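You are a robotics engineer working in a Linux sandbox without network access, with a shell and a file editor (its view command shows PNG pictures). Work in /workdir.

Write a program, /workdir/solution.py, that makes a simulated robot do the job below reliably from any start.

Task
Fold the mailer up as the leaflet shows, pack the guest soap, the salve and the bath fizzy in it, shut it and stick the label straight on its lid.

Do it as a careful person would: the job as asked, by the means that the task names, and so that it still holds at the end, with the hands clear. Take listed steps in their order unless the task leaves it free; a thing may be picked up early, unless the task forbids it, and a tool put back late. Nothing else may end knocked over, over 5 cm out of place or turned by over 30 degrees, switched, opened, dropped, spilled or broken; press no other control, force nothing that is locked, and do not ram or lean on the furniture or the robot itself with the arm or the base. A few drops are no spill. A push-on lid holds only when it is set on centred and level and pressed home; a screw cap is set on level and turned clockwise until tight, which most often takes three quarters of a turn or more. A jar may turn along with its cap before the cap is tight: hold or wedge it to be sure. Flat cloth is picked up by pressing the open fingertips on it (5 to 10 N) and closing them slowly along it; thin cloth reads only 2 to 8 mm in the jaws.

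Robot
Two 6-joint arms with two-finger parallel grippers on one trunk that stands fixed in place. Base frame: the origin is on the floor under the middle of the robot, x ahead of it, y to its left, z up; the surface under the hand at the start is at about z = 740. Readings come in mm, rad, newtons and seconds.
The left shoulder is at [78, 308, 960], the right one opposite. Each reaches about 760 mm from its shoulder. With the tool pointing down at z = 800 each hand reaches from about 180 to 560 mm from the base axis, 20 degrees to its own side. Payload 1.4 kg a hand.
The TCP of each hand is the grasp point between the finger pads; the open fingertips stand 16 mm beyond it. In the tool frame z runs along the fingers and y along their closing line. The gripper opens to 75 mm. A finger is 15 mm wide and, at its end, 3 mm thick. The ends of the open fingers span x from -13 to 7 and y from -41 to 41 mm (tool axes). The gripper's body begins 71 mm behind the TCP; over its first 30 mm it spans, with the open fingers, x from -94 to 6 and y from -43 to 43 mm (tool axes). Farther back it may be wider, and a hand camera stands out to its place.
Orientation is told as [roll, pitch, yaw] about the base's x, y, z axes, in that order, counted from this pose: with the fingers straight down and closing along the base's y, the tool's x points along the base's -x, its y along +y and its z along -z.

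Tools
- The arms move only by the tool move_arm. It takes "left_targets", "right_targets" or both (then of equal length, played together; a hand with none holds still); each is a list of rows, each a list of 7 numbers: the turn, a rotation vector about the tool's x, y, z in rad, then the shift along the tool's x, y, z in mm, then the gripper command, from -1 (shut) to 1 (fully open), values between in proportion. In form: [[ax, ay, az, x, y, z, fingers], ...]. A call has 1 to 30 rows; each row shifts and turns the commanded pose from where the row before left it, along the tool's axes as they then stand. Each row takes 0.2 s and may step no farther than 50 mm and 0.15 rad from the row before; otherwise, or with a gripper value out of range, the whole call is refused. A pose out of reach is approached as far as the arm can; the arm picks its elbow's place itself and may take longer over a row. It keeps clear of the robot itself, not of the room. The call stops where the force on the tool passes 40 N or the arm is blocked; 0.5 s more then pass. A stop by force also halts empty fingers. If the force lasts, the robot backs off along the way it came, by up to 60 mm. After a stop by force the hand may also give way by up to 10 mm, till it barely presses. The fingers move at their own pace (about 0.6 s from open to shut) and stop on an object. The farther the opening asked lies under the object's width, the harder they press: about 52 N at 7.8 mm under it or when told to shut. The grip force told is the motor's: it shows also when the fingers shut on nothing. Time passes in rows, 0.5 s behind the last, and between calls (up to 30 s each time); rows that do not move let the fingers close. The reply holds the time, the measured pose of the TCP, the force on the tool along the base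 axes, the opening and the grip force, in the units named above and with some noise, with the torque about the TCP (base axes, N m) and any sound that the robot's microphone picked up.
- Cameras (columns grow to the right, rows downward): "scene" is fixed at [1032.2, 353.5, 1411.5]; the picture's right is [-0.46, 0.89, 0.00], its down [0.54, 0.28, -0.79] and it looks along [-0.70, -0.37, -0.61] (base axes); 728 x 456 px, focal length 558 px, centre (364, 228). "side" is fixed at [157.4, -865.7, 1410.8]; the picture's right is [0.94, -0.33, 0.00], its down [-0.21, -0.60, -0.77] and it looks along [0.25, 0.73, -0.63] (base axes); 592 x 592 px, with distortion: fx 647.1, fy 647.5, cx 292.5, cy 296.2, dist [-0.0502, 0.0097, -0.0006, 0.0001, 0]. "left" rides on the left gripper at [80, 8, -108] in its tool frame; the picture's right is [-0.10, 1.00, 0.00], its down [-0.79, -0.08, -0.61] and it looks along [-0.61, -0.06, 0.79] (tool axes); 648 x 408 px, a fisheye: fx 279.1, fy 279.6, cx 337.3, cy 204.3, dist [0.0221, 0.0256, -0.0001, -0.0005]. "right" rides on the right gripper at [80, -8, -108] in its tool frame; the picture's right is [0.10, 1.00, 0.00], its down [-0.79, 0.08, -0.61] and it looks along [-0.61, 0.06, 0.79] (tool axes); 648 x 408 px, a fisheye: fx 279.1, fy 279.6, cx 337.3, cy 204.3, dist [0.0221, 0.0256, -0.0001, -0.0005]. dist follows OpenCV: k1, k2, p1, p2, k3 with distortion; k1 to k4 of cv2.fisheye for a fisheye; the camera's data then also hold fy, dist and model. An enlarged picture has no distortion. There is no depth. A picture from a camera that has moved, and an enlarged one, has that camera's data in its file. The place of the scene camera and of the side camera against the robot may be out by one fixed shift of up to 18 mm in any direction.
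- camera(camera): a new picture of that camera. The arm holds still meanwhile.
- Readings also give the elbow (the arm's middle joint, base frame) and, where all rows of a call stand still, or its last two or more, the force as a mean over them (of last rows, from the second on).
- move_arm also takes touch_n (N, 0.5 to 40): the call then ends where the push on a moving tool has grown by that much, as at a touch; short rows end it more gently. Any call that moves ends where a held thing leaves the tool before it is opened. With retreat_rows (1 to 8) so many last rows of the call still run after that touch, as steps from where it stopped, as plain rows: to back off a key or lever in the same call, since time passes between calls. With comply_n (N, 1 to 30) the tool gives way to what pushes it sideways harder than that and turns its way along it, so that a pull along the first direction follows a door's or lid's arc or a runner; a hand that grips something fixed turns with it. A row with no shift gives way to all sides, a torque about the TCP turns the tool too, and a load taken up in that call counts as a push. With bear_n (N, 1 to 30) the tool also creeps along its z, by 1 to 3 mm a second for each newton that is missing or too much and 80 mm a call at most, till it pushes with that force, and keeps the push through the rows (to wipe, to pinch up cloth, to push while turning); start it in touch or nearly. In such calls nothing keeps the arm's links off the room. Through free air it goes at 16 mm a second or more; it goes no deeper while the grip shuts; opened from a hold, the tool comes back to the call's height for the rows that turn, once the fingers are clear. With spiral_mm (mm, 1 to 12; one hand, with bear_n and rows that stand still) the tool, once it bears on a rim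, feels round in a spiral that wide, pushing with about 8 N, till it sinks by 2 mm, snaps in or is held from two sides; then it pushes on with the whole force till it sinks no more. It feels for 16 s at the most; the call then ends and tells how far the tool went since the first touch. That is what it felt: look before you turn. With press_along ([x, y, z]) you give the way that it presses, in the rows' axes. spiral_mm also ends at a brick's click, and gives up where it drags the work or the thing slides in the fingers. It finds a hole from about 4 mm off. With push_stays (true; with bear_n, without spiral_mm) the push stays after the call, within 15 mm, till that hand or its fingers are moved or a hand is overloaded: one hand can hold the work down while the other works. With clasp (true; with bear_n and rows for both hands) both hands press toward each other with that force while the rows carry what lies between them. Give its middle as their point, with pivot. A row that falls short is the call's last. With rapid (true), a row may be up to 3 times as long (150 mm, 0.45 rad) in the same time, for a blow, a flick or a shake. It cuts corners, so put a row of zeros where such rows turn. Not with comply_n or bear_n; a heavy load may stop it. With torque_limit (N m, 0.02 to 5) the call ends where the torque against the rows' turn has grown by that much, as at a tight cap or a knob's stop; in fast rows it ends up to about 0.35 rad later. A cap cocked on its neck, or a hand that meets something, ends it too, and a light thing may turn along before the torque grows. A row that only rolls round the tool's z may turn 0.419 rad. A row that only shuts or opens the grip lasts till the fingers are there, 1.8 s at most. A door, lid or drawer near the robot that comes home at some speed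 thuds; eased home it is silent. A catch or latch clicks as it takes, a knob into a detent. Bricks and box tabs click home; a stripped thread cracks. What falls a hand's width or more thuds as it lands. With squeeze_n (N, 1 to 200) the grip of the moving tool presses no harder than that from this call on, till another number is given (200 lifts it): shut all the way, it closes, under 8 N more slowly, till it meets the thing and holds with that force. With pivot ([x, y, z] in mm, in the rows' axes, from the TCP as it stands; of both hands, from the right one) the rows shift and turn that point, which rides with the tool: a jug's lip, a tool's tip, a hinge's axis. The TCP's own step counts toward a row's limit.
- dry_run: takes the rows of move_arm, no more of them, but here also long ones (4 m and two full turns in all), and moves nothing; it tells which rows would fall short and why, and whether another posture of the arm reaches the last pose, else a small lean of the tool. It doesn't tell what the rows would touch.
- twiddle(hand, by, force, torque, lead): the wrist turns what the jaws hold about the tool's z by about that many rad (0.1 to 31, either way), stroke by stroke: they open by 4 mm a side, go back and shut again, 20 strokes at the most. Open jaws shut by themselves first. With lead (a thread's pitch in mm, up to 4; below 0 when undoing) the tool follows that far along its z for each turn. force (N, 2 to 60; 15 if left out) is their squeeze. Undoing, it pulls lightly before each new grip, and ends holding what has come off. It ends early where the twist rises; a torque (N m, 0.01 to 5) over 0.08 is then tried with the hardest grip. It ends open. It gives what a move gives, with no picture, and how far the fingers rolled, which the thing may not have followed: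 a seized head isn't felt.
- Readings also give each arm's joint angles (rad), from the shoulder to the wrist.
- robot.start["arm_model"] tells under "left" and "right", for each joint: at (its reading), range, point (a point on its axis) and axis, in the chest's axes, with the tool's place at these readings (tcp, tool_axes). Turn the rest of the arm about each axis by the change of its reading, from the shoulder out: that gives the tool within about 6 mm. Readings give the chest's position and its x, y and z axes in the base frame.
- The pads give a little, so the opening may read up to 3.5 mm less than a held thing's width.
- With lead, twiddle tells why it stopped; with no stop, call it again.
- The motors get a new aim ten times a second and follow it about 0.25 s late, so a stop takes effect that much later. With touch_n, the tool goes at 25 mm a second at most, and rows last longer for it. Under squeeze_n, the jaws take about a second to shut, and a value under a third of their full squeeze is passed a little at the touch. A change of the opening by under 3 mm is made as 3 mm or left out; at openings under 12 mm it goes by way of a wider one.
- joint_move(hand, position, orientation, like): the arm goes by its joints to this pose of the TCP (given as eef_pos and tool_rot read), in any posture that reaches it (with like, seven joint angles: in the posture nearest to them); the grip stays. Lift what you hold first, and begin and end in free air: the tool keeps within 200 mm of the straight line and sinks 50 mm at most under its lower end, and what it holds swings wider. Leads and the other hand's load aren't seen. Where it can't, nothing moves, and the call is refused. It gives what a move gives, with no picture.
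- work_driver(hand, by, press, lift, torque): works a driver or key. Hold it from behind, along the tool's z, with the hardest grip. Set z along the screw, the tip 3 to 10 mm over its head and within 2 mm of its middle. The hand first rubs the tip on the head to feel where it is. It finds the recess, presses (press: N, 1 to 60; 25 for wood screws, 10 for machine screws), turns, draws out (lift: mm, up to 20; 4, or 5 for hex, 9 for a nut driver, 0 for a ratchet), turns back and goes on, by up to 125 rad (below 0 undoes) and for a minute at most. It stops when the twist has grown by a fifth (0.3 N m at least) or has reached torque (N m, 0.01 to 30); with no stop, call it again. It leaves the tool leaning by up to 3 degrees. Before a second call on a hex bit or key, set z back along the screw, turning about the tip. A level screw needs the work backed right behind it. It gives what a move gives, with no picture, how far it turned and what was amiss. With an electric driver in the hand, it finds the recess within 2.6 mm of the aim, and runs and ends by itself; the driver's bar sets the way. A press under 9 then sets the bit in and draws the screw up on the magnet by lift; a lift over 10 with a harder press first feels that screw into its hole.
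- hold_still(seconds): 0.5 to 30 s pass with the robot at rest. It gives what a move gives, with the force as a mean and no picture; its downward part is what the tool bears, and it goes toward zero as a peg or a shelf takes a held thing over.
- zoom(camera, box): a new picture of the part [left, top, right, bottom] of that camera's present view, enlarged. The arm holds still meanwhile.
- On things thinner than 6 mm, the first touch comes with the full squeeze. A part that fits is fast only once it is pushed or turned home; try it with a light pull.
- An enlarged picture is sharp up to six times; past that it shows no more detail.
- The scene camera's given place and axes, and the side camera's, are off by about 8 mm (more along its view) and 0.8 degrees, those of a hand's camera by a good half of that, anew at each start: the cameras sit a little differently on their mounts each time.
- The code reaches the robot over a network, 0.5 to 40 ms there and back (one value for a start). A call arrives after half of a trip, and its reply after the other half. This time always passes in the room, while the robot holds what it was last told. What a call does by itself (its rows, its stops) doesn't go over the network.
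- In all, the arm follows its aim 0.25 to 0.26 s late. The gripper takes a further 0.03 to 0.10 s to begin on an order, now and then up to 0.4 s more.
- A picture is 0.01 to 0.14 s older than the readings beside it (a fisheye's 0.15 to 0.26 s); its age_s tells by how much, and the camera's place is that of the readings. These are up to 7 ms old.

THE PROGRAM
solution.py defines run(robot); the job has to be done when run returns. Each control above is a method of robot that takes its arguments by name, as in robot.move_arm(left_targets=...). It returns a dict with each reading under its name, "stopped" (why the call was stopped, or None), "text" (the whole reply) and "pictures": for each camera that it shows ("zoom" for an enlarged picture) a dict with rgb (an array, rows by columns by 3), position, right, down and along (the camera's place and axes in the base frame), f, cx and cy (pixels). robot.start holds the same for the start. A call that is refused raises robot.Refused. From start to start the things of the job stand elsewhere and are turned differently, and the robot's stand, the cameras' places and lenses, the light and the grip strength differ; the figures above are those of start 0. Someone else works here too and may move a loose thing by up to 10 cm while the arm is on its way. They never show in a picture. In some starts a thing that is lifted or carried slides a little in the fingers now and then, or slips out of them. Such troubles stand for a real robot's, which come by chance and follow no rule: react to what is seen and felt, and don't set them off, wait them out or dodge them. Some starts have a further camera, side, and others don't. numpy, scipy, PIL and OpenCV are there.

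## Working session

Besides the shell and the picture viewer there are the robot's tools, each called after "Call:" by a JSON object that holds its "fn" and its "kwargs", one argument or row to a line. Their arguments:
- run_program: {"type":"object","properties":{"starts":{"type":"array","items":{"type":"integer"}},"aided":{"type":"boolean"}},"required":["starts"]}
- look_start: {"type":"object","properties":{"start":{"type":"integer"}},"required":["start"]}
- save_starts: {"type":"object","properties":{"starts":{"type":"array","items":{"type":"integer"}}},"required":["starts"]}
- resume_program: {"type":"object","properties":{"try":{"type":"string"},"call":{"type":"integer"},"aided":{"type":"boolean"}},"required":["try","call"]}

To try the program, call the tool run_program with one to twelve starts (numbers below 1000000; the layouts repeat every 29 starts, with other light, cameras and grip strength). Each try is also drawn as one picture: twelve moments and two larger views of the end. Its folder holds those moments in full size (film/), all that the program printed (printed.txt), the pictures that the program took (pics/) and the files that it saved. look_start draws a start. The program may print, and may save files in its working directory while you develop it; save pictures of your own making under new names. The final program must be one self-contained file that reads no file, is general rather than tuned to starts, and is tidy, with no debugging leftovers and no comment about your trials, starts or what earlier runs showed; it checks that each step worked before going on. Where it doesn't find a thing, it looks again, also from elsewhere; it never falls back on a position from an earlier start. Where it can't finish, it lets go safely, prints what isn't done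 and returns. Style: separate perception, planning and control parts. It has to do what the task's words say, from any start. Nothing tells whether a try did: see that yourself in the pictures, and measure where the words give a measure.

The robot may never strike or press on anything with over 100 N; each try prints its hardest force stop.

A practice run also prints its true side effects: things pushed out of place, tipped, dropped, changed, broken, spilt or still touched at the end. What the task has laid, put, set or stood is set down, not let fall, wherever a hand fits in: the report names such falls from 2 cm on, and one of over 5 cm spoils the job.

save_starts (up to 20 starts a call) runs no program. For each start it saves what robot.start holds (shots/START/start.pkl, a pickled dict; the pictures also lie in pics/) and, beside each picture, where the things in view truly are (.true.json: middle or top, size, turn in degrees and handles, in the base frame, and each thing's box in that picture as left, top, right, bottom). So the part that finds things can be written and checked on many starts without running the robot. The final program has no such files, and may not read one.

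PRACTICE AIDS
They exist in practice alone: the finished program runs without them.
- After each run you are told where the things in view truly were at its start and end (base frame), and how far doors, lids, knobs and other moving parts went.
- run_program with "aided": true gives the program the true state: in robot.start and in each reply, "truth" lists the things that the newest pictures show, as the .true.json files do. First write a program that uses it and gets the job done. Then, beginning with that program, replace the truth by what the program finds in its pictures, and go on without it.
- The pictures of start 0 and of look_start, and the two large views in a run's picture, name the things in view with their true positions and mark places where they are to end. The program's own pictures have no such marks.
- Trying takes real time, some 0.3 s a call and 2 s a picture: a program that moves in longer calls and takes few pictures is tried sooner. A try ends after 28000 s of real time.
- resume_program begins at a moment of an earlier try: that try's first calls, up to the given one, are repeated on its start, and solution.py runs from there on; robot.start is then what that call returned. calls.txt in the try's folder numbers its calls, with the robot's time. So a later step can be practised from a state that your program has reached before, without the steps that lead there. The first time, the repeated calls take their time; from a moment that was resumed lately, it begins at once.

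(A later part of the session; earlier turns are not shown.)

```bash
cd /workdir && ./lg.sh 107 104 fold_left_side pack | tail -60; cat exp/dev.py | head -150
```

```text
===== fold_left_side call 310
#316   observe check_walls left 384,-67,-101 moved 0,0,0 back=86(86)  
#317 raise_side R(99,-22,23) F(-2,2,4) g8.7 | off 2,1,0 z15 tilt9
#318 raise_side L(-189,2,21) F(-1,-1,2) g41.7 | lt=-2 lo=-6 | off 2,1,0 z15 tilt9
#319 raise_side L(-182,-9,47) F(0,1,0) g2.0 R(94,-22,23) F(1,-1,2) g8.7 | li=23 lt=18 lo=12 | off -1,-1,1
#321 raise_side L(-87,-10,103) F(-6,-3,0) g2.0 | li=4 lt=5 lo=90 lfe=90 | off 2,1,1 z1 tilt1
    held_off -1.9
#323 held L(-87,-10,103) F(-6,-2,0) g2.0 R(97,-21,23) F(2,-3,6) g8.7 | off 2,1,1 z2 tilt1
#324 raise_side L(-152,-23,118) F(3,6,-1) g20.1 | li=9 lt=8 lfe=85 | off 2,1,1 z1 tilt1
#330   observe check_walls left 385,-69,-100 moved 2,1,0 back=85(86)  
#331 roll_side L(-80,-18,34) F(-5,-5,5) g32.8 | lfe=90 lt=99 li=36 lbe=90 | off 0,0,-1 z1 tilt1
#332 roll_side L(-84,-18,22) F(-3,-4,2) g28.9 | li=54 | off 0,0,-1 z1 tilt1
#333 roll_side L(-88,-18,23) F(2,4,1) g22.4 | li=66 lt=95 | off 0,0,-1
   !![334] stopped in row 1 (left hand): the held thing left the tool; 
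#334 roll_side L(-90,-17,24) F(0,-1,1) g14.5 | li=97 lt=75 | off 1,0,-1
#336 roll_side L(-93,-18,24) F(4,4,0) g10.2 | li=108 lt=70 | off 1,-1,-1
#337 roll_side L(-95,-18,24) F(4,5,0) g8.8 | li=110 
#339 seat_side L(-93,-20,24) F(-4,-5,1) g8.7 | lt=71 | off 0,-2,-1
#340 seat_side L(-94,-21,22) F(-3,-5,14) g8.7 | off 0,-2,-1
#341 seat_side L(-95,-23,20) F(1,1,23) g8.7 | li=108 | off 0,-2,-1
#342 seat_side L(-96,-26,15) F(-1,-2,27) g8.7 | off 0,-2,-1
#343 seat_side L(-97,-28,13) F(-2,-4,34) g8.7 | lt=73 | off 0,-2,-1
#344 let_go L(-96,-29,90) F(1,3,-2) g45.1 | lt=76 li=103 | off -1,-3,0
#350   observe stays_up None 382,-68,-100 moved 0,-3,0 lo=90(90)  
#357 latch_side L(-93,-17,68) F(0,-1,2) g0.0 
   !![358] heard: click, click
#358 latch_side L(-95,-27,51) F(1,1,29) g0.0 | lt=90 li=90 
#359 held L(-95,-27,51) F(1,0,29) g0.0 R(95,-22,23) F(0,-1,0) g8.7 
#360 latch_side L(-92,-18,100) F(0,0,-4) g0.0 
#361 let_go L(-91,-15,178) F(-2,-3,-3) g45.1 | back=89 
#362 let_go R(96,-22,100) F(0,0,-3) g29.6 
===== pack call 364


import pickle, base64, zlib, io, sys, time, traceback
np.set_printoptions(suppress=True, linewidth=170, precision=1)
SHORT={'front wall':'front','back wall':'back','lid':'lid'}
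def tname(n):
    n=n.replace('mailer ','')
    return SHORT.get(n,n.replace('wall top','top').replace(' wall','').replace('lid wing','flap').replace('lid ','').replace('tuck flap','tuck'))
def abbr(n): return ''.join(w[0] for w in n.split()) if ' ' in n else n
def say(*a):
    with open('log.txt','a') as f: f.write(" ".join(str(x) for x in a).replace("np.float64","")+'\n')
def fmt(v,d=0): return ','.join(f'{x:.{d}f}' for x in v)
class Counter:
    def __init__(s,robot,n=0): s._r=robot; s.n=n; s.start=robot.start; s.Refused=robot.Refused; s.truth=robot.start.get('truth',[])
    def __getattr__(s,k):
        f=getattr(s._r,k)
        def g(**kw):
            if s.n>1300: raise RuntimeError('too many calls')
            try: r=f(**kw)
            except s.Refused as e: say('   !! refused',k,e); raise
            s.n+=1
            if 'truth' in r: s.truth=r['truth']
            extra=[l for l in r['text'].split('\n') if not l.startswith(('left_','right_','clock','chest','left joints','right joints','taken','stops so far','hardest press')) and 'times;' not in l]
            if extra and k in('move_arm','hold_still','joint_move'): say('   !![%d]'%s.n,' | '.join(extra)[:200])
            return r
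        return g
def tangles(job): return {tname(t['name']):t['now'] for t in job.rig.robot.truth if 'now' in t}
def tbox(job):
    for t in job.rig.robot.truth:
        if t['name']=='mailer': return np.array([*t['centre'],t['yaw'],t['tilt']])
def where():
    f=sys._getframe(2); out=[]
    while f and len(out)<2:
        if f.f_code.co_name in Job.__dict__ or f.f_code.co_name in('carry','pinned','let_go'): out.append(f.f_code.co_name)
        f=f.f_back
    return out[0] if out else ''
def status(job,tag,hands=HANDS):
    r=job.rig; b=tbox(job); G=job.__dict__.get('gauge'); A=tangles(job); old=job.__dict__.setdefault('told',{})
    ch={k:v for k,v in A.items() if abs(v-old.get(k,0))>1.5}; old.update(ch)
    say(f'#{r.robot.n} t{r.readings["clock"]:.0f} {tag}',*[f"{h[0].upper()}({fmt(apply(inverse(job.box),r.tip(h)[:3,3]))}) F({fmt(r.force(h)@job.box[:3,:3])}) g{r.gap(h)}" for h in hands],'|',' '.join(f'{abbr(k)}={v:.0f}' for k,v in ch.items()),
        '' if b is None or G is None else f'| off {fmt(place_of(inverse(job.box)@G@on_table(b[0],b[1],b[3])))} z{b[2]-741:.0f} tilt{b[4]:.0f}')
NP=[0]
def peek(job,tag,at=(0,20,60),rad=190,cams=None):
    ims=[]
    for c in cams or job.rig.fixed:
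        v=_look(job.rig,c,None if c in HANDS else apply(job.box,np.array(at)+rad*np.r_[np.eye(3),-np.eye(3)]*[1,1,.6]))
        ims.append(cv2.resize(v.rgb,(int(v.size[0]*400/v.size[1]),400),interpolation=cv2.INTER_AREA))
    NP[0]+=1; cv2.imwrite(f'p{NP[0]:02d}_{tag}.png',np.clip(np.hstack(ims)[:,:,::-1],0,255).astype(np.uint8))
class Pk(pickle.Pickler):
    def persistent_id(s,o): return o.__name__ if isinstance(o,type) and globals().get(o.__name__) is o else None
class Up(pickle.Unpickler):
    def persistent_load(s,n): return globals()[n]
def checkpoint(job,name):
    job.rig.wait(); r=job.rig; rb=r.robot; r.robot=None
    for v in r.lenses.values(): v.rgb=None; v.__dict__.pop('colours',None)
    f=io.BytesIO(); Pk(f).dump(job); r.robot=rb
    pickle.dump(dict(n=rb.n,blob=f.getvalue(),name=name),open(f'ck_{name}.pkl','wb')); say('=====',name,'call',rb.n)
JOB=[None]
def begin(robot):
    if not STATE: job,name=Job(Counter(robot)),'survey'
    else:
        st=pickle.loads(zlib.decompress(base64.b64decode(STATE))); name=st['name']
        job=Up(io.BytesIO(st['blob'])).load(); job.rig.robot=Counter(robot,st['n'])
    JOB[0]=job; job.next=name; return job
def est(job,h):
    rig=job.rig; q=joint_angles(h,rig.read(h)); t,P,D=arm_chain(q); tau=(joint_angles(h,rig.command[h])-q)*JOINT_STIFFNESS
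    W=1/(np.radians([.2,.25,.2,.35,.25,.4])*JOINT_STIFFNESS)
    return ((np.linalg.lstsq(np.cross(D,t[:3,3]-P)/1000*W[:,None],tau*W,rcond=None)[0]*(1,SIDE[h],1))@job.box[:3,:3]).round()
_look=Rig.look; OBS=[0,None]
def look(rig,c,points=None):
    v=_look(rig,c,points); job=JOB[0]; d=dict(v.__dict__); d['rgb']=None
    d.update(cam=c,tag=where(),obs=OBS[1],n=rig.robot.n,gain=rig.gains[c],truth=rig.robot.truth,tips={h:(rig.tip(h),rig.gap(h)) for h in HANDS},box=job.box,angles=dict(job.angles),gauge=job.__dict__.get('gauge'))
    d['rgb']=cv2.imencode('.jpg',np.clip(np.round(v.rgb/rig.gains[c]),0,255).astype(np.uint8),[cv2.IMWRITE_JPEG_QUALITY,96,cv2.IMWRITE_JPEG_SAMPLING_FACTOR,cv2.IMWRITE_JPEG_SAMPLING_FACTOR_444])[1]
    with open('views.pkl','ab') as f: pickle.dump(d,f)
    v.truth=rig.robot.truth; return v
Rig.look=look
_go=Worker.go_both
def go_both(job,strokes,speed=50,**o):
    r=_go(job,strokes,speed,**o); status(job,where(),list(strokes)); return r
Worker.go_both=go_both
_wait=Rig.wait
def wait(rig,seconds=0.5):
    _wait(rig,seconds)
    if seconds>2: status(JOB[0],'held')
Rig.wait=wait
def true_state(job,views):
    T={t['name']:t for v in views for t in v.truth}; m=T.get('mailer')
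    if m is None: return None,{}
    P={tname(n):t for n,t in T.items() if 'now' in t}; A={n:t['now'] for n,t in P.items()}|{'pitch':m['tilt']}; B=on_table(*m['centre'][:2],m['yaw'])
    for w in('front','back'):
        ears=[n for n in P if n.endswith(w+' ear') or w=='back' and 'flap' in n]
        if w not in P and ears:
            def err(a):
                fr=panel_frames(job.angles|A|{w:a}); return sum(np.linalg.norm(apply(B@fr[n],[*(PANELS[n].outline.min(0)+PANELS[n].outline.max(0))/2,1.5])-P[n]['centre'])**2 for n in ears)
            A[w]=float(min(np.arange(0,140),key=err))
    return job.gauge@B,A
_observe=Worker.observe; _views=Worker.mailer_views; SEEN=[None]
def mailer_views(job,*a): SEEN[0]=_views(job,*a); return SEEN[0]
Worker.mailer_views=mailer_views
def observe(job,hand=None,*names):
    OBS[1]=(job.rig.robot.n,hand,names); was=job.box; t=time.process_time(); tip=job.rig.tip(hand or 'left')
    _observe(job,hand,*names)
    OBS[1]=None; B,A=true_state(job,SEEN[0].values()) if 'gauge' in job.__dict__ else (None,{})
    e=np.zeros(3) if B is None else place_of(inverse(B)@job.box); dt=(job.rig.tip(hand or 'left')-tip)[:3,3]@job.box[:3,:3]
    say(f'#{job.rig.robot.n}   observe',where(),hand,fmt(place_of(job.box)),'moved',fmt(place_of(inverse(was)@job.box)),' '.join(f'{abbr(n)}={job.angles.get(n,0):.0f}'+(f'({A[n]:.0f})' if n in A else '') for n in names),
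        'ERR '+fmt(e,1) if abs(e).max()>2.2 else '','trim '+fmt(dt) if abs(dt).max()>2.5 else '',f'{time.process_time()-t:.1f}s')
Worker.observe=observe
def spy(name,show):
    f=globals()[name]
    def g(*a,**k):
        t=time.process_time(); r=f(*a,**k); say('   ',name,show(r,*a),f'{time.process_time()-t:.1f}s'); return r
    globals()[name]=g
spy('plan_place',lambda r,room,box,stage,*l:f'{stage} {fmt(place_of(box))} ({room_for(room,stage,box).min():.0f}) -> {fmt(place_of(r))} ({room_for(room,stage,r).min():.0f})')
spy('plan_heave',lambda r,*a:[fmt(x) for x in r]); spy('plan_second_heave',lambda r,*a:r); spy('plan_label',lambda r,*a:r); spy('calibrate',lambda r,m,s,*a:(len(s),fmt(place_of(r))))
spy('find_goods',lambda r,*a:{k:fmt(place_of(v)) for k,v in r.items()}); spy('find_label',lambda r,*a:{k:fmt(place_of(v)) for k,v in r.items()}); spy('find_leaflet',lambda r,*a:fmt(place_of(r)))
_held=Worker.held_off
def held_off(job,hand,d): r=_held(job,hand,d); say('    held_off',round(r,1)); return r
Worker.held_off=held_off
_fit=fit_thing
def fit_thing(views,name,guess,*a):
    r=_fit(views,name,guess,*a)
    if sys._getframe(1).f_code.co_name in Job.__dict__: say('    fit',name,None if r is None else fmt([*place_of(inverse(guess)@r),(inverse(guess)@r)[2,3]],1))
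    return r
def steps(job,until=None):
    names=[s.__name__ for p in STEPS.values() for s in p]
    try:
        for n in names[names.index(job.next):]:
            if n!=job.next: checkpoint(job,n)
            if n==until: break
            getattr(job,n)()
            if n=='survey' and tbox(job) is not None: b=tbox(job); job.gauge=job.box@inverse(on_table(b[0],b[1],b[3]))
        else: checkpoint(job,'end')
        say('FINISHED')
    except Failure as e: say('FAILED',n,e); status(job,'at'); peek(job,'fail',cams=list(job.rig.lenses))
    except Exception: say('FAILED',n,traceback.format_exc())
def close(job,tag,cam,at,rad=15):
    v=_look(job.rig,cam,np.array(at)+rad*np.r_[np.eye(3),-np.eye(3)]); NP[0]+=1; cv2.imwrite(f'p{NP[0]:02d}_{tag}.png',np.clip(v.rgb[:,:,::-1],0,255).astype(np.uint8))
_feel=Job.feel_floor
def feel_floor(job,*a): r=_feel(job,*a); say('    floor',round(r,1)); return r
Job.feel_floor=feel_floor
spy('sight_thing',lambda r,v,n,g:None if r is None else fmt((inverse(g)@r)[:3,3],1)); spy('find_table_edge',lambda r,*a:round(r))
_route=Room.route
def route(room,hand,start,goal,opening,obstacles,care=1):
    t=time.process_time(); R=_route(room,hand,start,goal,opening,obstacles,care); t=time.process_time()-t
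    B=[arm_balls(hand,joint_angles(hand,p),opening,load=room.loads[hand]) for p in [start]+R]; c=[min(room.free(hand,b),gap_between(b,obstacles)) for b in B]
    if min(c)<min(c[0]-4,c[-1]-4,16): say('    route',where(),hand,len(R),fmt([c[0],min(c),c[-1]]),f'{t:.1f}s')
    return R
Room.route=route
```

```bash
cd /workdir && cat tmp/p4.py; ls runs/107_start104 runs/107_start104/film; cat src/32_things.py; cat vw.py
```

```text
from vw import *
import os
for d in sorted(glob.glob('runs/10[06]_start*')):
    last={}
    with open(d+'/views.pkl','rb') as f:
        while True:
            try: x=pickle.load(f)
            except EOFError: break
            if x['tag']=='check_label':
                for t in x['truth']: last[t['name']]=t
    if 'label' in last:
        m,l=last['mailer'],last['label']
        log=open(d+'/log.txt').read().split('===== stick_label')[1]
        print(d[5:],place_of(inverse(on_table(*m['centre'][:2],m['yaw']))@on_table(*l['centre'][:2],l['yaw'])).round(1),[x.strip()[16:] for x in log.split('\n') if 'fit loose' in x],[x.strip()[11:60] for x in log.split('\n') if 'plan_label' in x][-3])
runs/107_start104:
calls.txt
ck_check_label.pkl
ck_end.pkl
ck_explore.pkl
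ck_fold_flaps.pkl
ck_fold_left_ears.pkl
ck_fold_left_side.pkl
ck_fold_right_ears.pkl
ck_fold_right_side.pkl
ck_fold_tuck.pkl
ck_pack.pkl
ck_place_blank.pkl
ck_press_lid_home.pkl
ck_raise_walls.pkl
ck_shut_lid.pkl
ck_stick_label.pkl
film
film.png
log.txt
pics
printed.txt
solution.py
views.pkl

runs/107_start104/film:
00_0s.png
01_37s.png
02_72s.png
03_98s.png
04_142s.png
05_211s.png
06_345s.png
07_486s.png
08_632s.png
09_743s.png
10_858s.png
11_967s.png
def rim(corners, z, step=12.0):
    """Points along a level polygon, so close that a fisheye doesn't bend the lines between them."""
    corners = np.asarray(corners, float)
    points = np.vstack([np.linspace(a, b, 1 + int(np.linalg.norm(b - a) / step), endpoint=False)
                        for a, b in zip(corners, np.roll(corners, -1, 0))])
    return np.c_[points, np.full(len(points), z)]


def rectangle(x, y):
    return [(x, y), (-x, y), (-x, -y), (x, -y)]


class Silhouette:
    """Tells how well a body, given as rims, covers what has its colours in some pictures."""

    def __init__(self, views, colours):
        self.views = [(view, view.evidence(*colours)) for view in views]

    def covered(self, rims):
        points, ends = np.vstack(rims), np.cumsum([len(points) for points in rims])[:-1]
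        for view, evidence in self.views:
            mask = np.zeros(evidence.shape, np.uint8)
            for pixels in np.split(np.round(16 * view.pixels(points)).astype(np.int32), ends):
                cv2.fillPoly(mask, [pixels], 1, shift=4)
            yield evidence[mask.view(bool)]

    def score(self, rims):
        return sum(values.sum() for values in self.covered(rims))

    def share(self, rims):
        """How much of what the body covers, but for what hides it, has its colours."""
        values = np.concatenate(list(self.covered(rims)))
        return (values > 0).sum() / max(np.count_nonzero(values), len(values) / 3, 100)


def climb(merit, start, steps, halvings=4):
    """The top of a function, found by steps along each axis that get ever shorter."""
    best, top = np.array(start, float), merit(np.array(start, float))
    for scale in 0.5 ** np.arange(halvings + 1):
        origin = None
        while origin is not best:
            origin = best
            for step in [*np.diag(steps), *-np.diag(steps), None]:
                trial = 2 * best - origin if step is None else best + scale * step
                value = merit(trial)
                if value > top:
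                    best, top = trial, value
    return best


def moved(frame, x, y, turn, rise=0.0, tilt=0.0):
    return frame @ pose((x, y, rise), rotation(np.radians([tilt, 0, turn])))


DISC = arc(0, 0, 24, 0, 345, 24)
LABEL = [rim(rectangle(30, 45), 0)]
# For each thing: its colours and those round it, its rims, and the steps by which it may be `moved`.
LOOKS = {"guest soap": (("pink white pale grey", "wood"), [rim(rectangle(35, 24), z) for z in range(0, 25, 3)], (8, 8, 8)),
         "salve": (("white pale grey", "wood"), [rim(DISC, 22)], (8, 8, 0)),
         "bath fizzy": (("green", "wood"), [rim(DISC, z) for z in range(1, 23, 3)], (8, 8, 0)),
         "label": (("white", "wood pale grey black"), LABEL, (8, 8, 8)),
         "loose label": (("white pale", "wood teal"), LABEL, (6, 6, 6))}


def fit_thing(views, name, guess, turns=(0,)):
    """A good's or the label's frame, from its outline near a guess; None if it doesn't show there."""
    colours, rims, steps = LOOKS[name]
    silhouette = Silhouette(views, colours)

    def body(change, scale=1.0):
        return [apply(moved(guess, *change), points * (scale, scale, 1)) for points in rims]

    def merit(change):
        return silhouette.score(body(change)) if np.hypot(*change[:2]) < 30 else -np.inf

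    best = max((climb(merit, turn * np.eye(len(steps))[2], steps) for turn in turns), key=merit)
    stands_out = silhouette.share(body(best)) > max(0.62, silhouette.share(body(best, 1.45)) + 0.27)
    return moved(guess, *best) if stands_out else None


def sight_thing(view, name, guess):
    """The frame nearest to a guess that lies on a camera's line of sight to a thing; None if it doesn't show."""
    seen = fit_thing([view], name, guess)
    if seen is None:
        return None
    shift, ray = (seen - guess)[:3, 3], unit((seen - view.pose)[:3, 3])
    return pose(shift - (shift @ ray) * ray) @ guess


def find_goods(views, names, region):
    """The frames of those of these goods that the pictures show in a region, near each other."""
    def allowed(points):
        spans = [np.linalg.norm((points - frame[:3, 3])[..., :2], axis=-1) for frame in goods.values()]
        return np.all([region(points), *((span > 40) & (span < 300) for span in spans)], 0)

    goods = {}
    for name, colour, radius in (("bath fizzy", "green", 22), ("guest soap", "pink", 40), ("salve", "white", 20)):
        if name in names:
            guess = find_shape(views, (colour, "wood"), lambda points: np.linalg.norm(points, axis=-1) - radius,
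                               TRAY_FLOOR + 20, allowed=allowed) @ pose((0, 0, TRAY_FLOOR))
            frame = fit_thing(views, name, guess, (0, 45, 90, 135) if name == "guest soap" else (0,))
            if frame is not None:
                goods[name] = frame
    return goods


def find_label(views):
    guess = find_shape(views, ("white", "pale grey black"), lambda points: box_distance(points, 0, (30, 45)), LABEL_HEIGHT,
                       range(-150, -29, 10), lambda points: box_distance(points[..., :2], (465, -425), (265, 225)) < 0)
    frame = fit_thing(views, "label", guess @ pose((0, 0, LABEL_HEIGHT)))
    return {} if frame is None else {"label": frame}


def find_table_edge(views, blank):
    """The x at which the table begins: most pictures show bright wood behind it and something darker before it."""
    near = apply(blank, mailer_points({}))[:, 0].min()
    grid, votes = table_grid(4)[:55, 120:235] + (near - 120, 0, 0), 0.0
    for view in views:
        pixels = view.pixels(grid)
        bright, kind = (sample(image, pixels) for image in (view.rgb[..., 1], view.evidence("wood", "teal")))
        open_to_view = view.shows(pixels) & (kind > -0.1)
        votes += ((bright[4:] > 1.3 * bright[:-4]) & (kind[4:] > 0.9) & open_to_view[:-4] & open_to_view[4:]).sum(1)
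    return grid[2 + ndimage.gaussian_filter1d(votes, 1.5).argmax(), 0, 0]


def find_leaflet(views, blank):
    """The frame at the foot of the white board that stands behind the blank."""
    middle = (apply(blank, PANELS["tuck"].samples)[:, 0].max() + 280, blank[1, 3])
    return find_shape(views, ("white pale grey", "wood"), lambda points: box_distance(points, (0, 15), (205, 15)),
                      0, range(-110, -69, 2), lambda points: box_distance(points[..., :2], middle, (300, 250)) < 0)


import sys; sys.path.insert(0,'/workdir')
from lib import *
import lib,pickle,glob,time
np.set_printoptions(suppress=True, linewidth=170, precision=1)
def load(d,want=''):
    out=[]
    with open(d+'/views.pkl','rb') as f:
        while True:
            try: x=pickle.load(f)
            except EOFError: return out
            if want in x['tag']:
                v=View.__new__(View); v.__dict__.update(x); v.rgb=cv2.imdecode(x['rgb'],1).astype(np.float32); out.append(v)
def montage(ims,cols,w=480,name='/workdir/tmp/m.png'):
    ims=[cv2.resize(np.clip(i,0,255).astype(np.uint8),(w,int(i.shape[0]*w/i.shape[1])),interpolation=cv2.INTER_AREA) for i in ims]; h=max(i.shape[0] for i in ims)
    ims=[np.pad(i,((0,h-i.shape[0]),(0,0),(0,0))) for i in ims]; ims+=[ims[0]*0]*(-len(ims)%cols)
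    cv2.imwrite(name,np.vstack([np.hstack(ims[i:i+cols]) for i in range(0,len(ims),cols)])[:,:,::-1])
def tr(V,name):
    for v in V:
        for t in v.truth:
            if t['name']==name: return np.array([*t['centre'][:2],t['yaw']])
import io
class Up(pickle.Unpickler):
    def persistent_load(s,n): return getattr(lib,n)
def ck(path): return Up(io.BytesIO(pickle.load(open(path,'rb'))['blob'])).load()
L=pickle.load(open('/workdir/tmp/layouts.pkl','rb'))
def start_views(s):
    V={c:View(p) for c,p in pickle.load(open(f'/workdir/shots/{s}/start.pkl','rb'))['pictures'].items()}
    for v in V.values(): v.rgb=v.rgb*white_balance(v)
    return V
def true_room(s):
    l=L[s]; r=Room(); G={n:on_table(*p[:2],y)@pose((0,0,5)) for n,(p,y) in l['goods'].items()}
    r.set_leaflet(l['leaflet']); r.blocks|={n:(G[n],0,GOODS[n]) for n in G}; r.furnish(l['label']@pose((0,0,75)),G); r.table_edge=apply(l['box'],mailer_points({}))[:,0].min()-10; r.goods=G; return r
SHORT={'front wall':'front','back wall':'back','lid':'lid'}
def tname(n):
    n=n.replace('mailer ','')
    return SHORT.get(n,n.replace('wall top','top').replace(' wall','').replace('lid wing','flap').replace('lid ','').replace('tuck flap','tuck'))
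def abbr(n): return ''.join(w[0] for w in n.split()) if ' ' in n else n
def observations(d):
    """lazy list of observations: dict(n,hand,names,tag,raw views)"""
    out={}
    with open(d+'/views.pkl','rb') as f:
        while True:
            try: x=pickle.load(f)
            except EOFError: break
            if x['obs']: out.setdefault(x['obs'][0],[]).append(x)
    return out
def decode(xs):
    V={}
    for x in xs:
        v=View.__new__(View); v.__dict__.update(x); v.rgb=(cv2.imdecode(x['rgb'],1)*x['gain']).astype(np.float32); V[x['cam']]=v
    return V
def true_state(V):
    v0=list(V.values())[0]
    T={t['name']:t for v in V.values() for t in v.truth}; m=T.get('mailer')
    P={tname(n):t for n,t in T.items() if 'now' in t}; A={n:t['now'] for n,t in P.items()}|{'pitch':m['tilt']}; B=on_table(*m['centre'][:2],m['yaw'])
    for w in('front','back'):
        ears=[n for n in P if n.endswith(w+' ear') or w=='back' and 'flap' in n]
        if w not in P and ears:
            def err(a):
                fr=panel_frames(v0.angles|A|{w:a}); return sum(np.linalg.norm(apply(B@fr[n],[*(PANELS[n].outline.min(0)+PANELS[n].outline.max(0))/2,1.5])-P[n]['centre'])**2 for n in ears)
            A[w]=float(min(np.arange(0,140),key=err))
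    return v0.gauge@B,A
def wire(v,box,angles,col=(255,0,0),im=None):
    im=np.clip(v.rgb,0,255).astype(np.uint8).copy() if im is None else im; fr=panel_frames(angles)
    for n,p in PANELS.items(): cv2.polylines(im,[np.round(16*v.pixels(apply(box@fr[n],rim(p.outline,1.5)))).astype(np.int32)],True,col,1,cv2.LINE_AA,4)
    return im
def why(room,hand,tip,opening=None):
    a=joint_angles(hand,tip); e=2*np.degrees(np.r_[a-JOINT_LOW,JOINT_HIGH-a]); C={f'J{e.argmin()%6+1}{"-+"[e.argmin()//6]}':e.min(),'reach':10+spare_reach(a)}
    B=arm_balls(hand,a); d=B[:,2]-TABLE_Z-B[:,3]; C[f'table{d.argmin()}']=d.min()
    for n,(f,m,h) in room.blocks.items():
        d=box_distance((B[:,:3]-f[:3,3])@f[:3,:3],m,h)-B[:,3]; C[f'{n[:4]}{d.argmin()}']=d.min()
    k=min(C,key=C.get); return f'{C[k]:.0f}{k}'
```

```bash
cd /workdir && sed -i "s#runs/10\[06\]_start\*#runs/107_start*#" tmp/p4.py && ./py tmp/p4.py; sed -n 1,110p src/30_view.py
cat > tmp/s1.py <<'E'
from vw import *
V=load('runs/107_start97','pick')
print(len(V))
v=V[0]; v.rgb=(v.rgb*v.gain).astype(np.float32)
e=v.evidence(*LOOKS['guest soap'][0])
print(v.gain,[ (t['name'],t['centre'],t['yaw']) for t in v.truth if 'mailer' not in t['name']])
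montage([v.rgb,np.dstack([127+127*e]*3)],2,648)
E
./py tmp/s1.py
```

```text
107_start102 [19.1  0.3  2. ] ['-3.0,-3.0,-4.5,0.0', '-1.5,3.8,2.2,0.0'] ((21.22820844502595), (30, 30, 180), (48, 30, 180
107_start103 [22.   1.6  1. ] ['4.5,-4.5,-3.0,0.0', '1.5,3.4,1.9,0.0'] (22.0, (24, 0, 0), (36, 0, 0)) 0.2s
107_start104 [22.   9.3 -0. ] ['-1.5,4.1,-2.6,0.0', '1.5,9.8,1.5,0.0'] ((21.39595308683041), (36, 10, 180), (30, 10, 180
107_start105 [15.   0.5 -0. ] ['12.0,-4.5,-3.0,0.0', '-5.6,-0.4,1.1,0.0'] (22.0, (24, 0, 0), (36, 0, 0)) 0.1s
107_start106 [25.  3.  1.] ['-2.6,4.5,-1.1,0.0', '2.6,4.1,1.9,0.0'] (22.0, (24, -20, 0), (36, -20, 0)) 0.2s
107_start92 [22.  -0.6  1. ] ['4.5,-3.0,-2.6,0.0', '0.4,-1.5,1.1,0.0'] (22.0, (24, 0, 0), (36, 0, 0)) 0.1s
107_start96 [19.1 -1.3  4. ] ['-1.5,1.5,-4.1,-0.0', '-1.9,-2.6,4.5,0.0'] (22.0, (54, -30, 0), (48, -30, 0)) 0.1s
107_start98 [17.8 -2.8  0. ] ['2.2,-0.8,-3.4,0.0', '-2.6,-2.2,0.0,0.0'] ((16.93812333200057), (30, 10, 180), (30, 10, 180
107_start99 [21.1  0.9  1. ] ['0.4,1.5,-1.5,0.0', '0.4,2.6,0.4,0.0'] ((19.399846558426617), (24, 30, 180), (36, 30, 18
# ======================================================================================
# Perception
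# ======================================================================================

WOOD = np.array([175, 140, 89], np.float32)
# Hues, as 100 times the logarithms of red and of blue over green.
PALETTE = (("wood", (22, -45)), ("wood", (15, -31)), ("wood", (42, -48)), ("teal", (-55, -9)),
           ("green", (-14, -28)), ("pink", (33, -17)), ("white", (3, -8)))


class View:
    """A picture with its lens, and its camera's pose (x right, y down, z along the view)."""

    def __init__(self, picture):
        self.rgb = np.asarray(picture["rgb"], np.float32)
        self.size = np.array(self.rgb.shape[1::-1])
        self.focal = np.array([picture["f"], picture.get("fy") or picture["f"]])
        self.centre = np.array([picture["cx"], picture["cy"]]) - 0.5
        self.model = picture.get("model")
        self.dist = np.array(picture.get("dist", ()), float)
        u, _, vt = np.linalg.svd(np.array([picture[k] for k in ("right", "down", "along")]).T)
        self.pose = pose(picture["position"], u @ vt)

    def fisheye_gain(self, angle):
        return 1 + sum(k * angle ** (2 * n + 2) for n, k in enumerate(self.dist))

    def pixels(self, points):
        local = apply(inverse(self.pose), points)
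        if self.model == "fisheye":
            radius = np.linalg.norm(local[..., :2], axis=-1, keepdims=True) + 1e-9
            angle = np.arctan2(radius, local[..., 2:])
            flat = local[..., :2] / radius * angle * self.fisheye_gain(np.minimum(angle, 1.5))
        else:
            flat = local[..., :2] / np.maximum(local[..., 2:], 1.0)
            if self.dist.any():
                k1, k2, p1, p2, k3 = self.dist
                r2 = np.minimum((flat ** 2).sum(-1, keepdims=True), 1.5)
                flat = (flat * (1 + k1 * r2 + k2 * r2 ** 2 + k3 * r2 ** 3
                                + 2 * (flat @ (p2, p1))[..., None]) + r2 * (p2, p1))
        return self.centre + self.focal * flat

    def local_rays(self, pixels):
        flat = (np.asarray(pixels, float).reshape(-1, 2) - self.centre) / self.focal
        if self.model == "fisheye":
            radius = np.linalg.norm(flat, axis=1, keepdims=True) + 1e-9
            angle = radius
            for _ in range(12):
                angle = radius / self.fisheye_gain(angle)
            return np.c_[flat / radius * np.sin(angle), np.cos(angle)]
        if self.dist.any():
            flat = cv2.undistortPoints(flat[:, None], np.eye(3), self.dist)[:, 0]
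        return unit(np.c_[flat, np.ones(len(flat))])

    def on_level(self, pixels, z):
        """Where the rays through these pixels meet the level plane at height z."""
        rays = self.local_rays(pixels) @ self.pose[:3, :3].T
        return self.pose[:3, 3] + rays * ((z - self.pose[2, 3]) / np.minimum(rays[:, 2:], -0.02))

    def shows(self, pixels, border=3):
        inside = ((pixels >= border) & (pixels < self.size - border)).all(-1)
        if self.model == "fisheye":
            inside &= np.linalg.norm((pixels - self.centre) / self.focal, axis=-1) < 1.13
        return inside

    def colours(self):
        """The name of each pixel's colour."""
        rgb = cv2.GaussianBlur(self.rgb, (0, 0), 0.8) + 4
        hues = 100 * np.log(rgb[..., ::2] / rgb[..., 1:2])
        names, centres = zip(*PALETTE)
        colours = np.array(names)[cdist(hues.reshape(-1, 2), centres).argmin(1)].reshape(hues.shape[:2])
        colours[(colours == "white") & (rgb[..., 1] < 100)] = "grey"
        colours[(colours == "white") & (rgb[..., 1] < 128)] = "pale"
        colours[rgb[..., 1] < np.where(np.isin(colours, ("grey", "wood")), 55, 22)] = "black"
        return colours

    def evidence(self, inside, outside):
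        """1 where a pixel has a colour of the thing, -1 where it has one of its background."""
        return np.isin(self.colours, inside.split()).astype(np.float32) - np.isin(self.colours, outside.split())


def sample(image, pixels):
    """Interpolated values of an image at a two-dimensional array of pixels."""
    pixels = np.asarray(pixels, np.float32)
    return cv2.remap(image, pixels[..., 0], pixels[..., 1], cv2.INTER_LINEAR)


def is_wood(rgb):
    red, green, blue = np.moveaxis(rgb, -1, 0)
    return (red > 1.25 * blue) & (red > 1.03 * green) & (green > 1.05 * blue) & (red > 45)


def white_balance(view):
    """The gains that give the wooden table its usual colour in a camera's pictures."""
    pixels = view.pixels(table_grid(10)[30:58, 35:115])
    colours = sample(view.rgb, pixels)[view.shows(pixels)]
    return WOOD / np.median(np.vstack([WOOD, colours[is_wood(colours)]]), 0)


class Outline:
    """Signed distance from the edge of the flat blank, in the box frame."""

    ORIGIN, SCALE = np.array([-330, -220]), 4

    def __init__(self):
        mask = np.zeros((620 * self.SCALE, 660 * self.SCALE), np.uint8)
        shapes = [(panel.outline, 1) for panel in PANELS.values()] + [(slot, 0) for slot in SLOTS]
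        for shape, value in shapes:
            corners = np.round((shape - self.ORIGIN) * self.SCALE * 16).astype(np.int32)
            cv2.fillPoly(mask, [corners], value, shift=4)
5
[1.2 1.3 1.2] [('guest soap', [345.0, 284.0, 757.0], 123.0), ('salve', [422.0, 290.0, 756.0], 115.0), ('bath fizzy', [430.0, 371.0, 756.0], -60.0), ('label', [373.0, -353.0, 815.0], -110.0), ('gift order tray', [393.0, 312.0, 747.0], 120.0), ('label feeder', [409.0, -366.0, 777.0], -110.0)]
```

View /workdir/tmp/m.png

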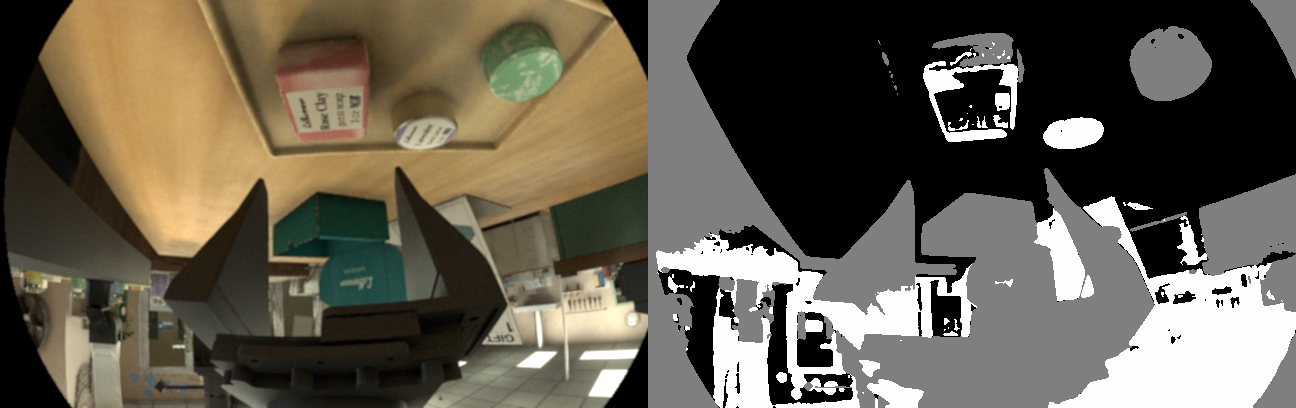

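```bash
cd /workdir && cat > tmp/s2.py <<'E'
from vw import *
import os
out=[]
for d in sorted(glob.glob('runs/09[135]_start*')+glob.glob('runs/10[067]_start*')):
    if not os.path.exists(d+'/views.pkl'): continue
    xs=[]
    with open(d+'/views.pkl','rb') as f:
        while True:
            try: x=pickle.load(f)
            except EOFError: break
            if x['tag'] in('pick','search','peel_label','fetch_label','check_label') and not x['obs']: x['run']=d[5:]; xs.append(x)
    out+=xs
pickle.dump(out,open('tmp/things.pkl','wb')); print(len(out),len({x['run'] for x in out}))
E
./py tmp/s2.py; cat > tmp/s3.py <<'E'
from vw import *
X=pickle.load(open('tmp/things.pkl','rb')); done=set(); ims=[]
for x in X:
    if x['tag']=='pick' and x['run'] not in done:
        done.add(x['run']); v=decode([x])['left']; t=[t for t in v.truth if t['name']=='guest soap'][0]
        F=v.gauge@on_table(*t['centre'][:2],t['yaw'])@pose((0,0,TRAY_FLOOR))
        S=Silhouette([v],LOOKS['guest soap'][0]); rims=LOOKS['guest soap'][1]
        body=lambda c,s=1:[apply(moved(F,*c),p*(s,s,1)) for p in rims]
        c=climb(lambda c:S.score(body(c)) if np.hypot(*c[:2])<30 else -1e9,[0,0,0],(8,8,8)) if x['run']!='107_start97' else np.zeros(3)
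        G=moved(F,*c); rgb=cv2.GaussianBlur(v.rgb,(0,0),.8)+4; h=100*np.log(rgb[...,::2]/rgb[...,1:2])
        g=np.stack(np.meshgrid(np.linspace(-15,15,12),np.linspace(-12,12,12),[24]),-1).reshape(1,-1,3)
        a=sample(h,v.pixels(apply(G,g)))[0]; ab=sample(rgb[...,1],v.pixels(apply(G,g)))[0]
        r=rim(rectangle(50,38),0)[None]; b=sample(h,v.pixels(apply(G,r)))[0]; bb=sample(rgb[...,1],v.pixels(apply(G,r)))[0]
        print(x['run'],'label',np.median(a,0).round(),np.median(ab).round(),'tray',np.median(b,0).round(),np.median(bb).round(),'share %.2f %.2f'%(S.share(body(c)),S.share(body(c,1.45))))
E
./py tmp/s3.py
```

```text
1242 72
091_start18 label [  7. -17.] 116.0 tray [ 18. -37.] 88.0 share 0.93 0.47
091_start19 label [ 12. -17.] 124.0 tray [ 19. -36.] 111.0 share 0.76 0.43
091_start29 label [  8. -19.] 128.0 tray [ 20. -38.] 94.0 share 0.85 0.43
091_start33 label [  6. -17.] 125.0 tray [ 18. -38.] 95.0 share 0.86 0.43
091_start40 label [  6. -15.] 157.0 tray [ 21. -39.] 111.0 share 0.88 0.45
091_start43 label [  6. -19.] 112.0 tray [ 18. -38.] 91.0 share 0.82 0.44
091_start44 label [  5. -18.] 138.0 tray [ 18. -38.] 94.0 share 0.87 0.44
093_start19 label [ 10. -18.] 125.0 tray [ 19. -36.] 109.0 share 0.79 0.43
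093_start29 label [  8. -19.] 130.0 tray [ 20. -38.] 93.0 share 0.86 0.44
093_start31 label [  5. -15.] 134.0 tray [ 17. -34.] 96.0 share 0.90 0.45
093_start32 label [  6. -16.] 138.0 tray [ 18. -36.] 107.0 share 0.84 0.45
093_start34 label [  7. -18.] 134.0 tray [ 18. -38.] 100.0 share 0.81 0.38
093_start38 label [  6. -18.] 151.0 tray [ 18. -37.] 102.0 share 0.88 0.46
093_start41 label [  9. -21.] 106.0 tray [ 20. -36.] 86.0 share 0.65 0.33
093_start44 label [  5. -18.] 162.0 tray [ 18. -37.] 107.0 share 0.90 0.46
093_start45 label [  6. -17.] 107.0 tray [ 19. -37.] 84.0 share 0.89 0.46
093_start46 label [  5. -14.] 145.0 tray [ 17. -34.] 84.0 share 0.96 0.50
095_start30 label [  8. -17.] 167.0 tray [ 20. -38.] 123.0 share 0.75 0.39
095_start35 label [  7. -17.] 142.0 tray [ 19. -37.] 101.0 share 0.82 0.40
095_start37 label [  6. -17.] 117.0 tray [ 19. -37.] 97.0 share 0.92 0.47
095_start39 label [  7. -17.] 116.0 tray [ 19. -37.] 89.0 share 0.84 0.38
095_start42 label [ 19. -17.] 141.0 tray [ 17. -36.] 131.0 share 0.74 0.41
095_start47 label [  7. -17.] 142.0 tray [ 18. -37.] 113.0 share 0.87 0.44
095_start48 label [  6. -19.] 166.0 tray [ 19. -37.] 103.0 share 0.72 0.37
095_start58 label [  7. -19.] 127.0 tray [ 19. -37.] 99.0 share 0.82 0.43
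095_start60 label [  5. -16.] 121.0 tray [ 18. -38.] 97.0 share 0.87 0.44
095_start62 label [  9. -18.] 129.0 tray [ 20. -37.] 92.0 share 0.87 0.44
100_start63 label [  7. -18.] 124.0 tray [ 18. -38.] 88.0 share 0.81 0.39
100_start64 label [  7. -18.] 133.0 tray [ 20. -37.] 92.0 share 0.77 0.36
100_start65 label [  6. -17.] 121.0 tray [ 18. -37.] 91.0 share 0.84 0.41
100_start67 label [  6. -17.] 115.0 tray [ 17. -35.] 100.0 share 0.87 0.47
100_start68 label [  7. -15.] 124.0 tray [ 19. -37.] 103.0 share 0.87 0.42
100_start69 label [  7. -19.] 136.0 tray [ 21. -41.] 100.0 share 0.83 0.43
100_start70 label [  7. -19.] 125.0 tray [ 19. -40.] 92.0 share 0.79 0.40
100_start71 label [  5. -18.] 146.0 tray [ 17. -38.] 103.0 share 0.81 0.41
100_start73 label [  7. -18.] 121.0 tray [ 19. -37.] 96.0 share 0.85 0.44
100_start74 label [  9. -18.] 122.0 tray [ 20. -38.] 100.0 share 0.86 0.44
106_start100 label [  6. -19.] 153.0 tray [ 18. -37.] 105.0 share 0.79 0.40
106_start65 label [  6. -17.] 118.0 tray [ 18. -37.] 91.0 share 0.84 0.42
106_start75 label [  6. -14.] 135.0 tray [ 18. -33.] 76.0 share 0.96 0.51
106_start76 label [  6. -16.] 142.0 tray [ 18. -37.] 102.0 share 0.90 0.46
106_start77 label [  5. -18.] 129.0 tray [ 17. -36.] 107.0 share 0.73 0.39
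106_start87 label [  6. -16.] 137.0 tray [ 19. -37.] 111.0 share 0.89 0.46
106_start88 label [  7. -18.] 124.0 tray [ 20. -40.] 92.0 share 0.83 0.40
106_start89 label [  4. -16.] 137.0 tray [ 17. -37.] 107.0 share 0.91 0.46
106_start90 label [  7. -17.] 130.0 tray [ 18. -36.] 99.0 share 0.85 0.45
106_start91 label [  7. -20.] 114.0 tray [ 19. -40.] 91.0 share 0.69 0.33
106_start93 label [  7. -16.] 123.0 tray [ 20. -37.] 95.0 share 0.84 0.41
106_start95 label [  5. -16.] 116.0 tray [ 18. -37.] 95.0 share 0.90 0.46
107_start102 label [  6. -17.] 105.0 tray [ 18. -37.] 88.0 share 0.88 0.44
107_start103 label [  6. -17.] 129.0 tray [ 18. -36.] 99.0 share 0.92 0.47
107_start104 label [  5. -13.] 146.0 tray [ 18. -35.] 84.0 share 0.96 0.50
107_start105 label [  7. -18.] 134.0 tray [ 19. -38.] 101.0 share 0.84 0.43
107_start106 label [ 10. -18.] 122.0 tray [ 20. -37.] 103.0 share 0.75 0.42
107_start92 label [  8. -20.] 123.0 tray [ 21. -39.] 90.0 share 0.63 0.29
107_start96 label [  7. -16.] 140.0 tray [ 19. -36.] 109.0 share 0.93 0.49
107_start97 label [  7. -22.] 150.0 tray [ 16. -39.] 102.0 share 0.38 0.18
107_start98 label [  6. -18.] 136.0 tray [ 20. -41.] 94.0 share 0.85 0.43
107_start99 label [  6. -18.] 123.0 tray [ 17. -38.] 92.0 share 0.82 0.42
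```

```bash
cd /workdir && grep -n "evidence(\|\.colours" src/*.py; cat > tmp/e.py <<'E'
from rep import *
rep('src/30_view.py','''("white", (3, -8)))
''','''("white", (3, -8)))
CREAM = (5, -19)
''','''        colours[(colours == "white") & (rgb[..., 1] < 100)] = "grey"
''','''        colours[(colours == "wood") & (np.linalg.norm(hues - CREAM, axis=-1) < 9)] = "cream"
        colours[(colours == "white") & (rgb[..., 1] < 100)] = "grey"
''','("grey", "wood"))','("grey", "cream", "wood"))')
rep('src/32_things.py','"pink white pale grey"','"pink cream white pale grey"')
E
PYTHONPATH=. python tmp/e.py; sed -i "s/ if x\['run'\]!='107_start97' else np.zeros(3)//" tmp/s3.py; ./py tmp/s3.py | awk '{print $1,$(NF-1),$NF}' | sort -k2 | head -8
cat > tmp/s4.py <<'E'
from vw import *
X=pickle.load(open('tmp/things.pkl','rb')); n=0; bad=0; E=[]
for x in X:
    if x['tag']=='search' and x['cam']=='left' and x['run'][:3]>='100':
        v=decode([x])['left']; T={t['name']:t for t in v.truth if t['name'] in GOODS}
        P={k:apply(v.gauge,np.array(t['centre'],float)) for k,t in T.items()}
        if len(T)<3 or not all(v.shows(v.pixels(p),40) and np.linalg.norm(p-v.pose[:3,3])<420 for p in P.values()): continue
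        if min(np.linalg.norm((p-v.box[:3,3])[:2]) for p in P.values())<90: continue
        r=find_goods([v],list(GOODS),lambda p:(p[...,1]>0)&(p[...,0]>150)&(p[...,0]<750)&(p[...,1]<600)); n+=1
        e={k:round(float(np.linalg.norm((r[k][:3,3]-P[k])[:2]))) if k in r else None for k in GOODS}
        if any(a is None or a>15 for a in e.values()): print(x['run'],x['n'],e,[round(np.linalg.norm(p-v.pose[:3,3])) for p in P.values()])
print(n)
E
./py tmp/s4.py
```

```text
src/30_view.py:77:    def evidence(self, inside, outside):
src/30_view.py:79:        return np.isin(self.colours, inside.split()).astype(np.float32) - np.isin(self.colours, outside.split())
src/30_view.py:136:        votes, weights = votes + weight * sample(view.evidence(*colours), pixels), weights + weight
src/30_view.py:157:    before, after = (view.evidence("teal", "wood") for view in (first, second))
src/30_view.py:174:    teal = (view.colours == "teal").astype(np.uint8)
src/32_things.py:17:        self.views = [(view, view.evidence(*colours)) for view in views]
src/32_things.py:120:        bright, kind = (sample(image, pixels) for image in (view.rgb[..., 1], view.evidence("wood", "teal")))
107_start97 0.69 0.36
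095_start42 0.74 0.41
095_start48 0.76 0.39
095_start30 0.77 0.40
091_start19 0.77 0.43
107_start106 0.78 0.43
100_start64 0.80 0.37
093_start19 0.80 0.44
107_start92 76 {'guest soap': 5, 'salve': None, 'bath fizzy': 3} [376, 416, 413]
107_start97 321 {'guest soap': 19, 'salve': 4, 'bath fizzy': 2} [174, 212, 190]
35
```

```bash
cd /workdir && cat > tmp/s1.py <<'E'
from vw import *
X=pickle.load(open('tmp/things.pkl','rb')); ims=[]
C=dict(wood=(150,110,60),teal=(0,120,120),green=(0,255,0),pink=(255,0,128),white=(255,255,255),cream=(255,255,0),grey=(100,100,100),pale=(170,170,170),black=(0,0,0))
done=set()
for x in X:
    if (x['run'] in('107_start97','095_start48') and x['tag']=='pick' and x['run'] not in done) or (x['run'],x['n']) in(('107_start97',321),('107_start92',76)):
        if x['tag']=='pick': done.add(x['run'])
        v=decode([x])['left']; t=[t for t in v.truth if t['name']=='guest soap'][0]
        p=v.pixels(apply(v.gauge,np.array(t['centre'],float))).astype(int); m=np.zeros_like(v.rgb)
        for k,c in C.items(): m[v.colours==k]=c
        s=np.s_[max(0,p[1]-80):max(0,p[1]-80)+160,max(0,p[0]-80):max(0,p[0]-80)+160]; ims+=[v.rgb[s],m[s]]
        if x['run']=='107_start97' and x['tag']=='pick':
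            rgb=cv2.GaussianBlur(v.rgb,(0,0),.8)+4; h=100*np.log(rgb[...,::2]/rgb[...,1:2])
            for r in range(30,146,5): print(r,h[r,300].round(),rgb[r,300,1].round(),v.colours[r,300])
montage(ims,4,300)
E
./py tmp/s1.py
```

```text
30 [ 19. -42.] 76.0 wood
35 [ 19. -45.] 67.0 wood
40 [ 20. -47.] 49.0 black
45 [ 31. -43.] 48.0 black
50 [ 27. -34.] 66.0 wood
55 [ 25. -32.] 70.0 wood
60 [ 26. -35.] 74.0 wood
65 [ 42. -35.] 62.0 wood
70 [ 47. -28.] 65.0 pink
75 [ 25. -21.] 120.0 pink
80 [ 27. -21.] 126.0 pink
85 [ 30. -21.] 120.0 pink
90 [ 20. -22.] 132.0 wood
95 [  6. -22.] 165.0 cream
100 [  9. -25.] 113.0 cream
105 [  6. -22.] 143.0 cream
110 [  6. -22.] 161.0 cream
115 [  6. -22.] 164.0 cream
120 [  6. -22.] 145.0 cream
125 [  6. -21.] 168.0 white
130 [ 10. -20.] 166.0 cream
135 [ 42. -17.] 118.0 pink
140 [ 32. -22.] 139.0 pink
145 [ 15. -36.] 114.0 wood
```

View /workdir/tmp/m.png

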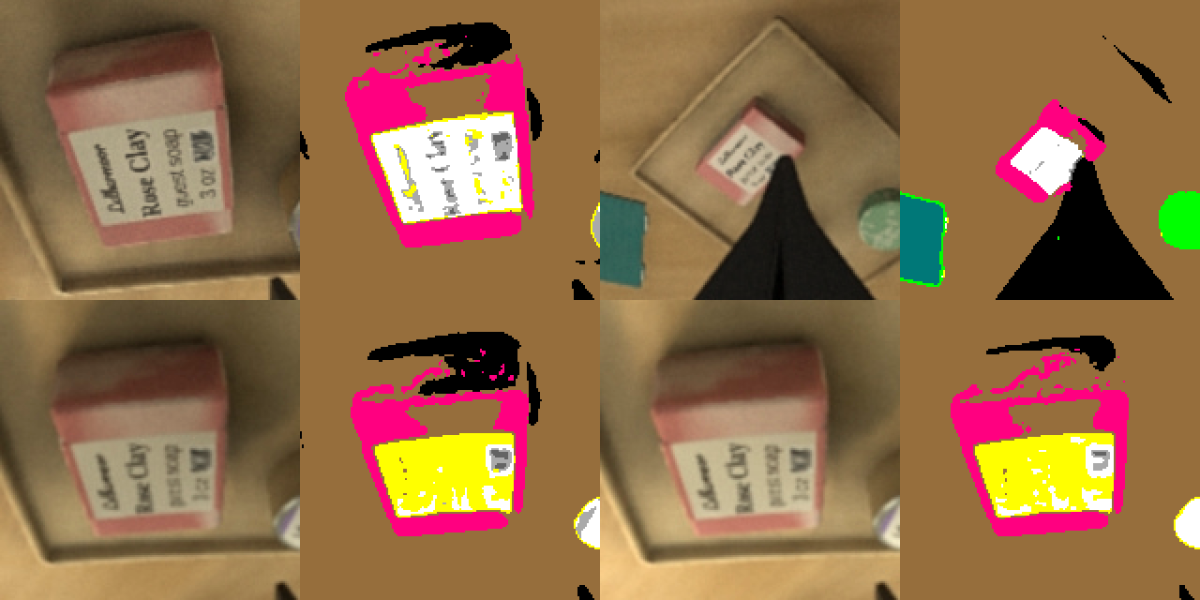

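```bash
cd /workdir && cat > tmp/s5.py <<'E'
from vw import *
X=pickle.load(open('tmp/things.pkl','rb')); done=set(); E=[]
for x in X:
    if x['tag']=='pick' and x['run'] not in done:
        done.add(x['run']); v=decode([x])['left']; t=[t for t in v.truth if t['name']=='guest soap'][0]
        F=v.gauge@on_table(*t['centre'][:2],t['yaw'])@pose((0,0,TRAY_FLOOR))
        if apply(inverse(F),v.pose[:3,3])[0]<0: F=F@on_table(0,0,180)@pose((0,0,-TABLE_Z))
        r=fit_thing([v],'guest soap',F); E.append(place_of(inverse(F)@r) if r is not None else [np.nan]*3)
E=np.array(E); print(np.isnan(E[:,0]).sum(),np.nanmean(E,0),np.nanstd(E,0),np.nanmax(abs(E),0))
E
./py tmp/s5.py; cat > tmp/e.py <<'E'
from rep import *
rep('src/30_view.py','CREAM = (5, -19)','SOAP_TINTS = ((5, -20), (19, -20), (29, -31))',
'''        colours[(colours == "wood") & (np.linalg.norm(hues - CREAM, axis=-1) < 9)] = "cream"
''','''        colours[(colours == "wood") & (np.linalg.norm(hues[:, :, None] - SOAP_TINTS, axis=-1).min(-1) < 8)] = "cream"
''')
E
PYTHONPATH=. python tmp/e.py; ./py tmp/s5.py; ./py tmp/s3.py | awk '{print $1,$(NF-1),$NF}' | sort -k2 | head -4; ./py tmp/s4.py
```

```text
0 [-1.4  0.1 -0.4] [5.9 2.1 1.7] [23. 10.  4.]
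0 [ 1.2  0.1 -0. ] [2.5 2.2 0.9] [ 7.  10.5  2. ]
095_start42 0.84 0.41
107_start106 0.85 0.43
095_start30 0.87 0.43
091_start19 0.88 0.43
107_start92 76 {'guest soap': 2, 'salve': None, 'bath fizzy': 3} [376, 416, 413]
35
```

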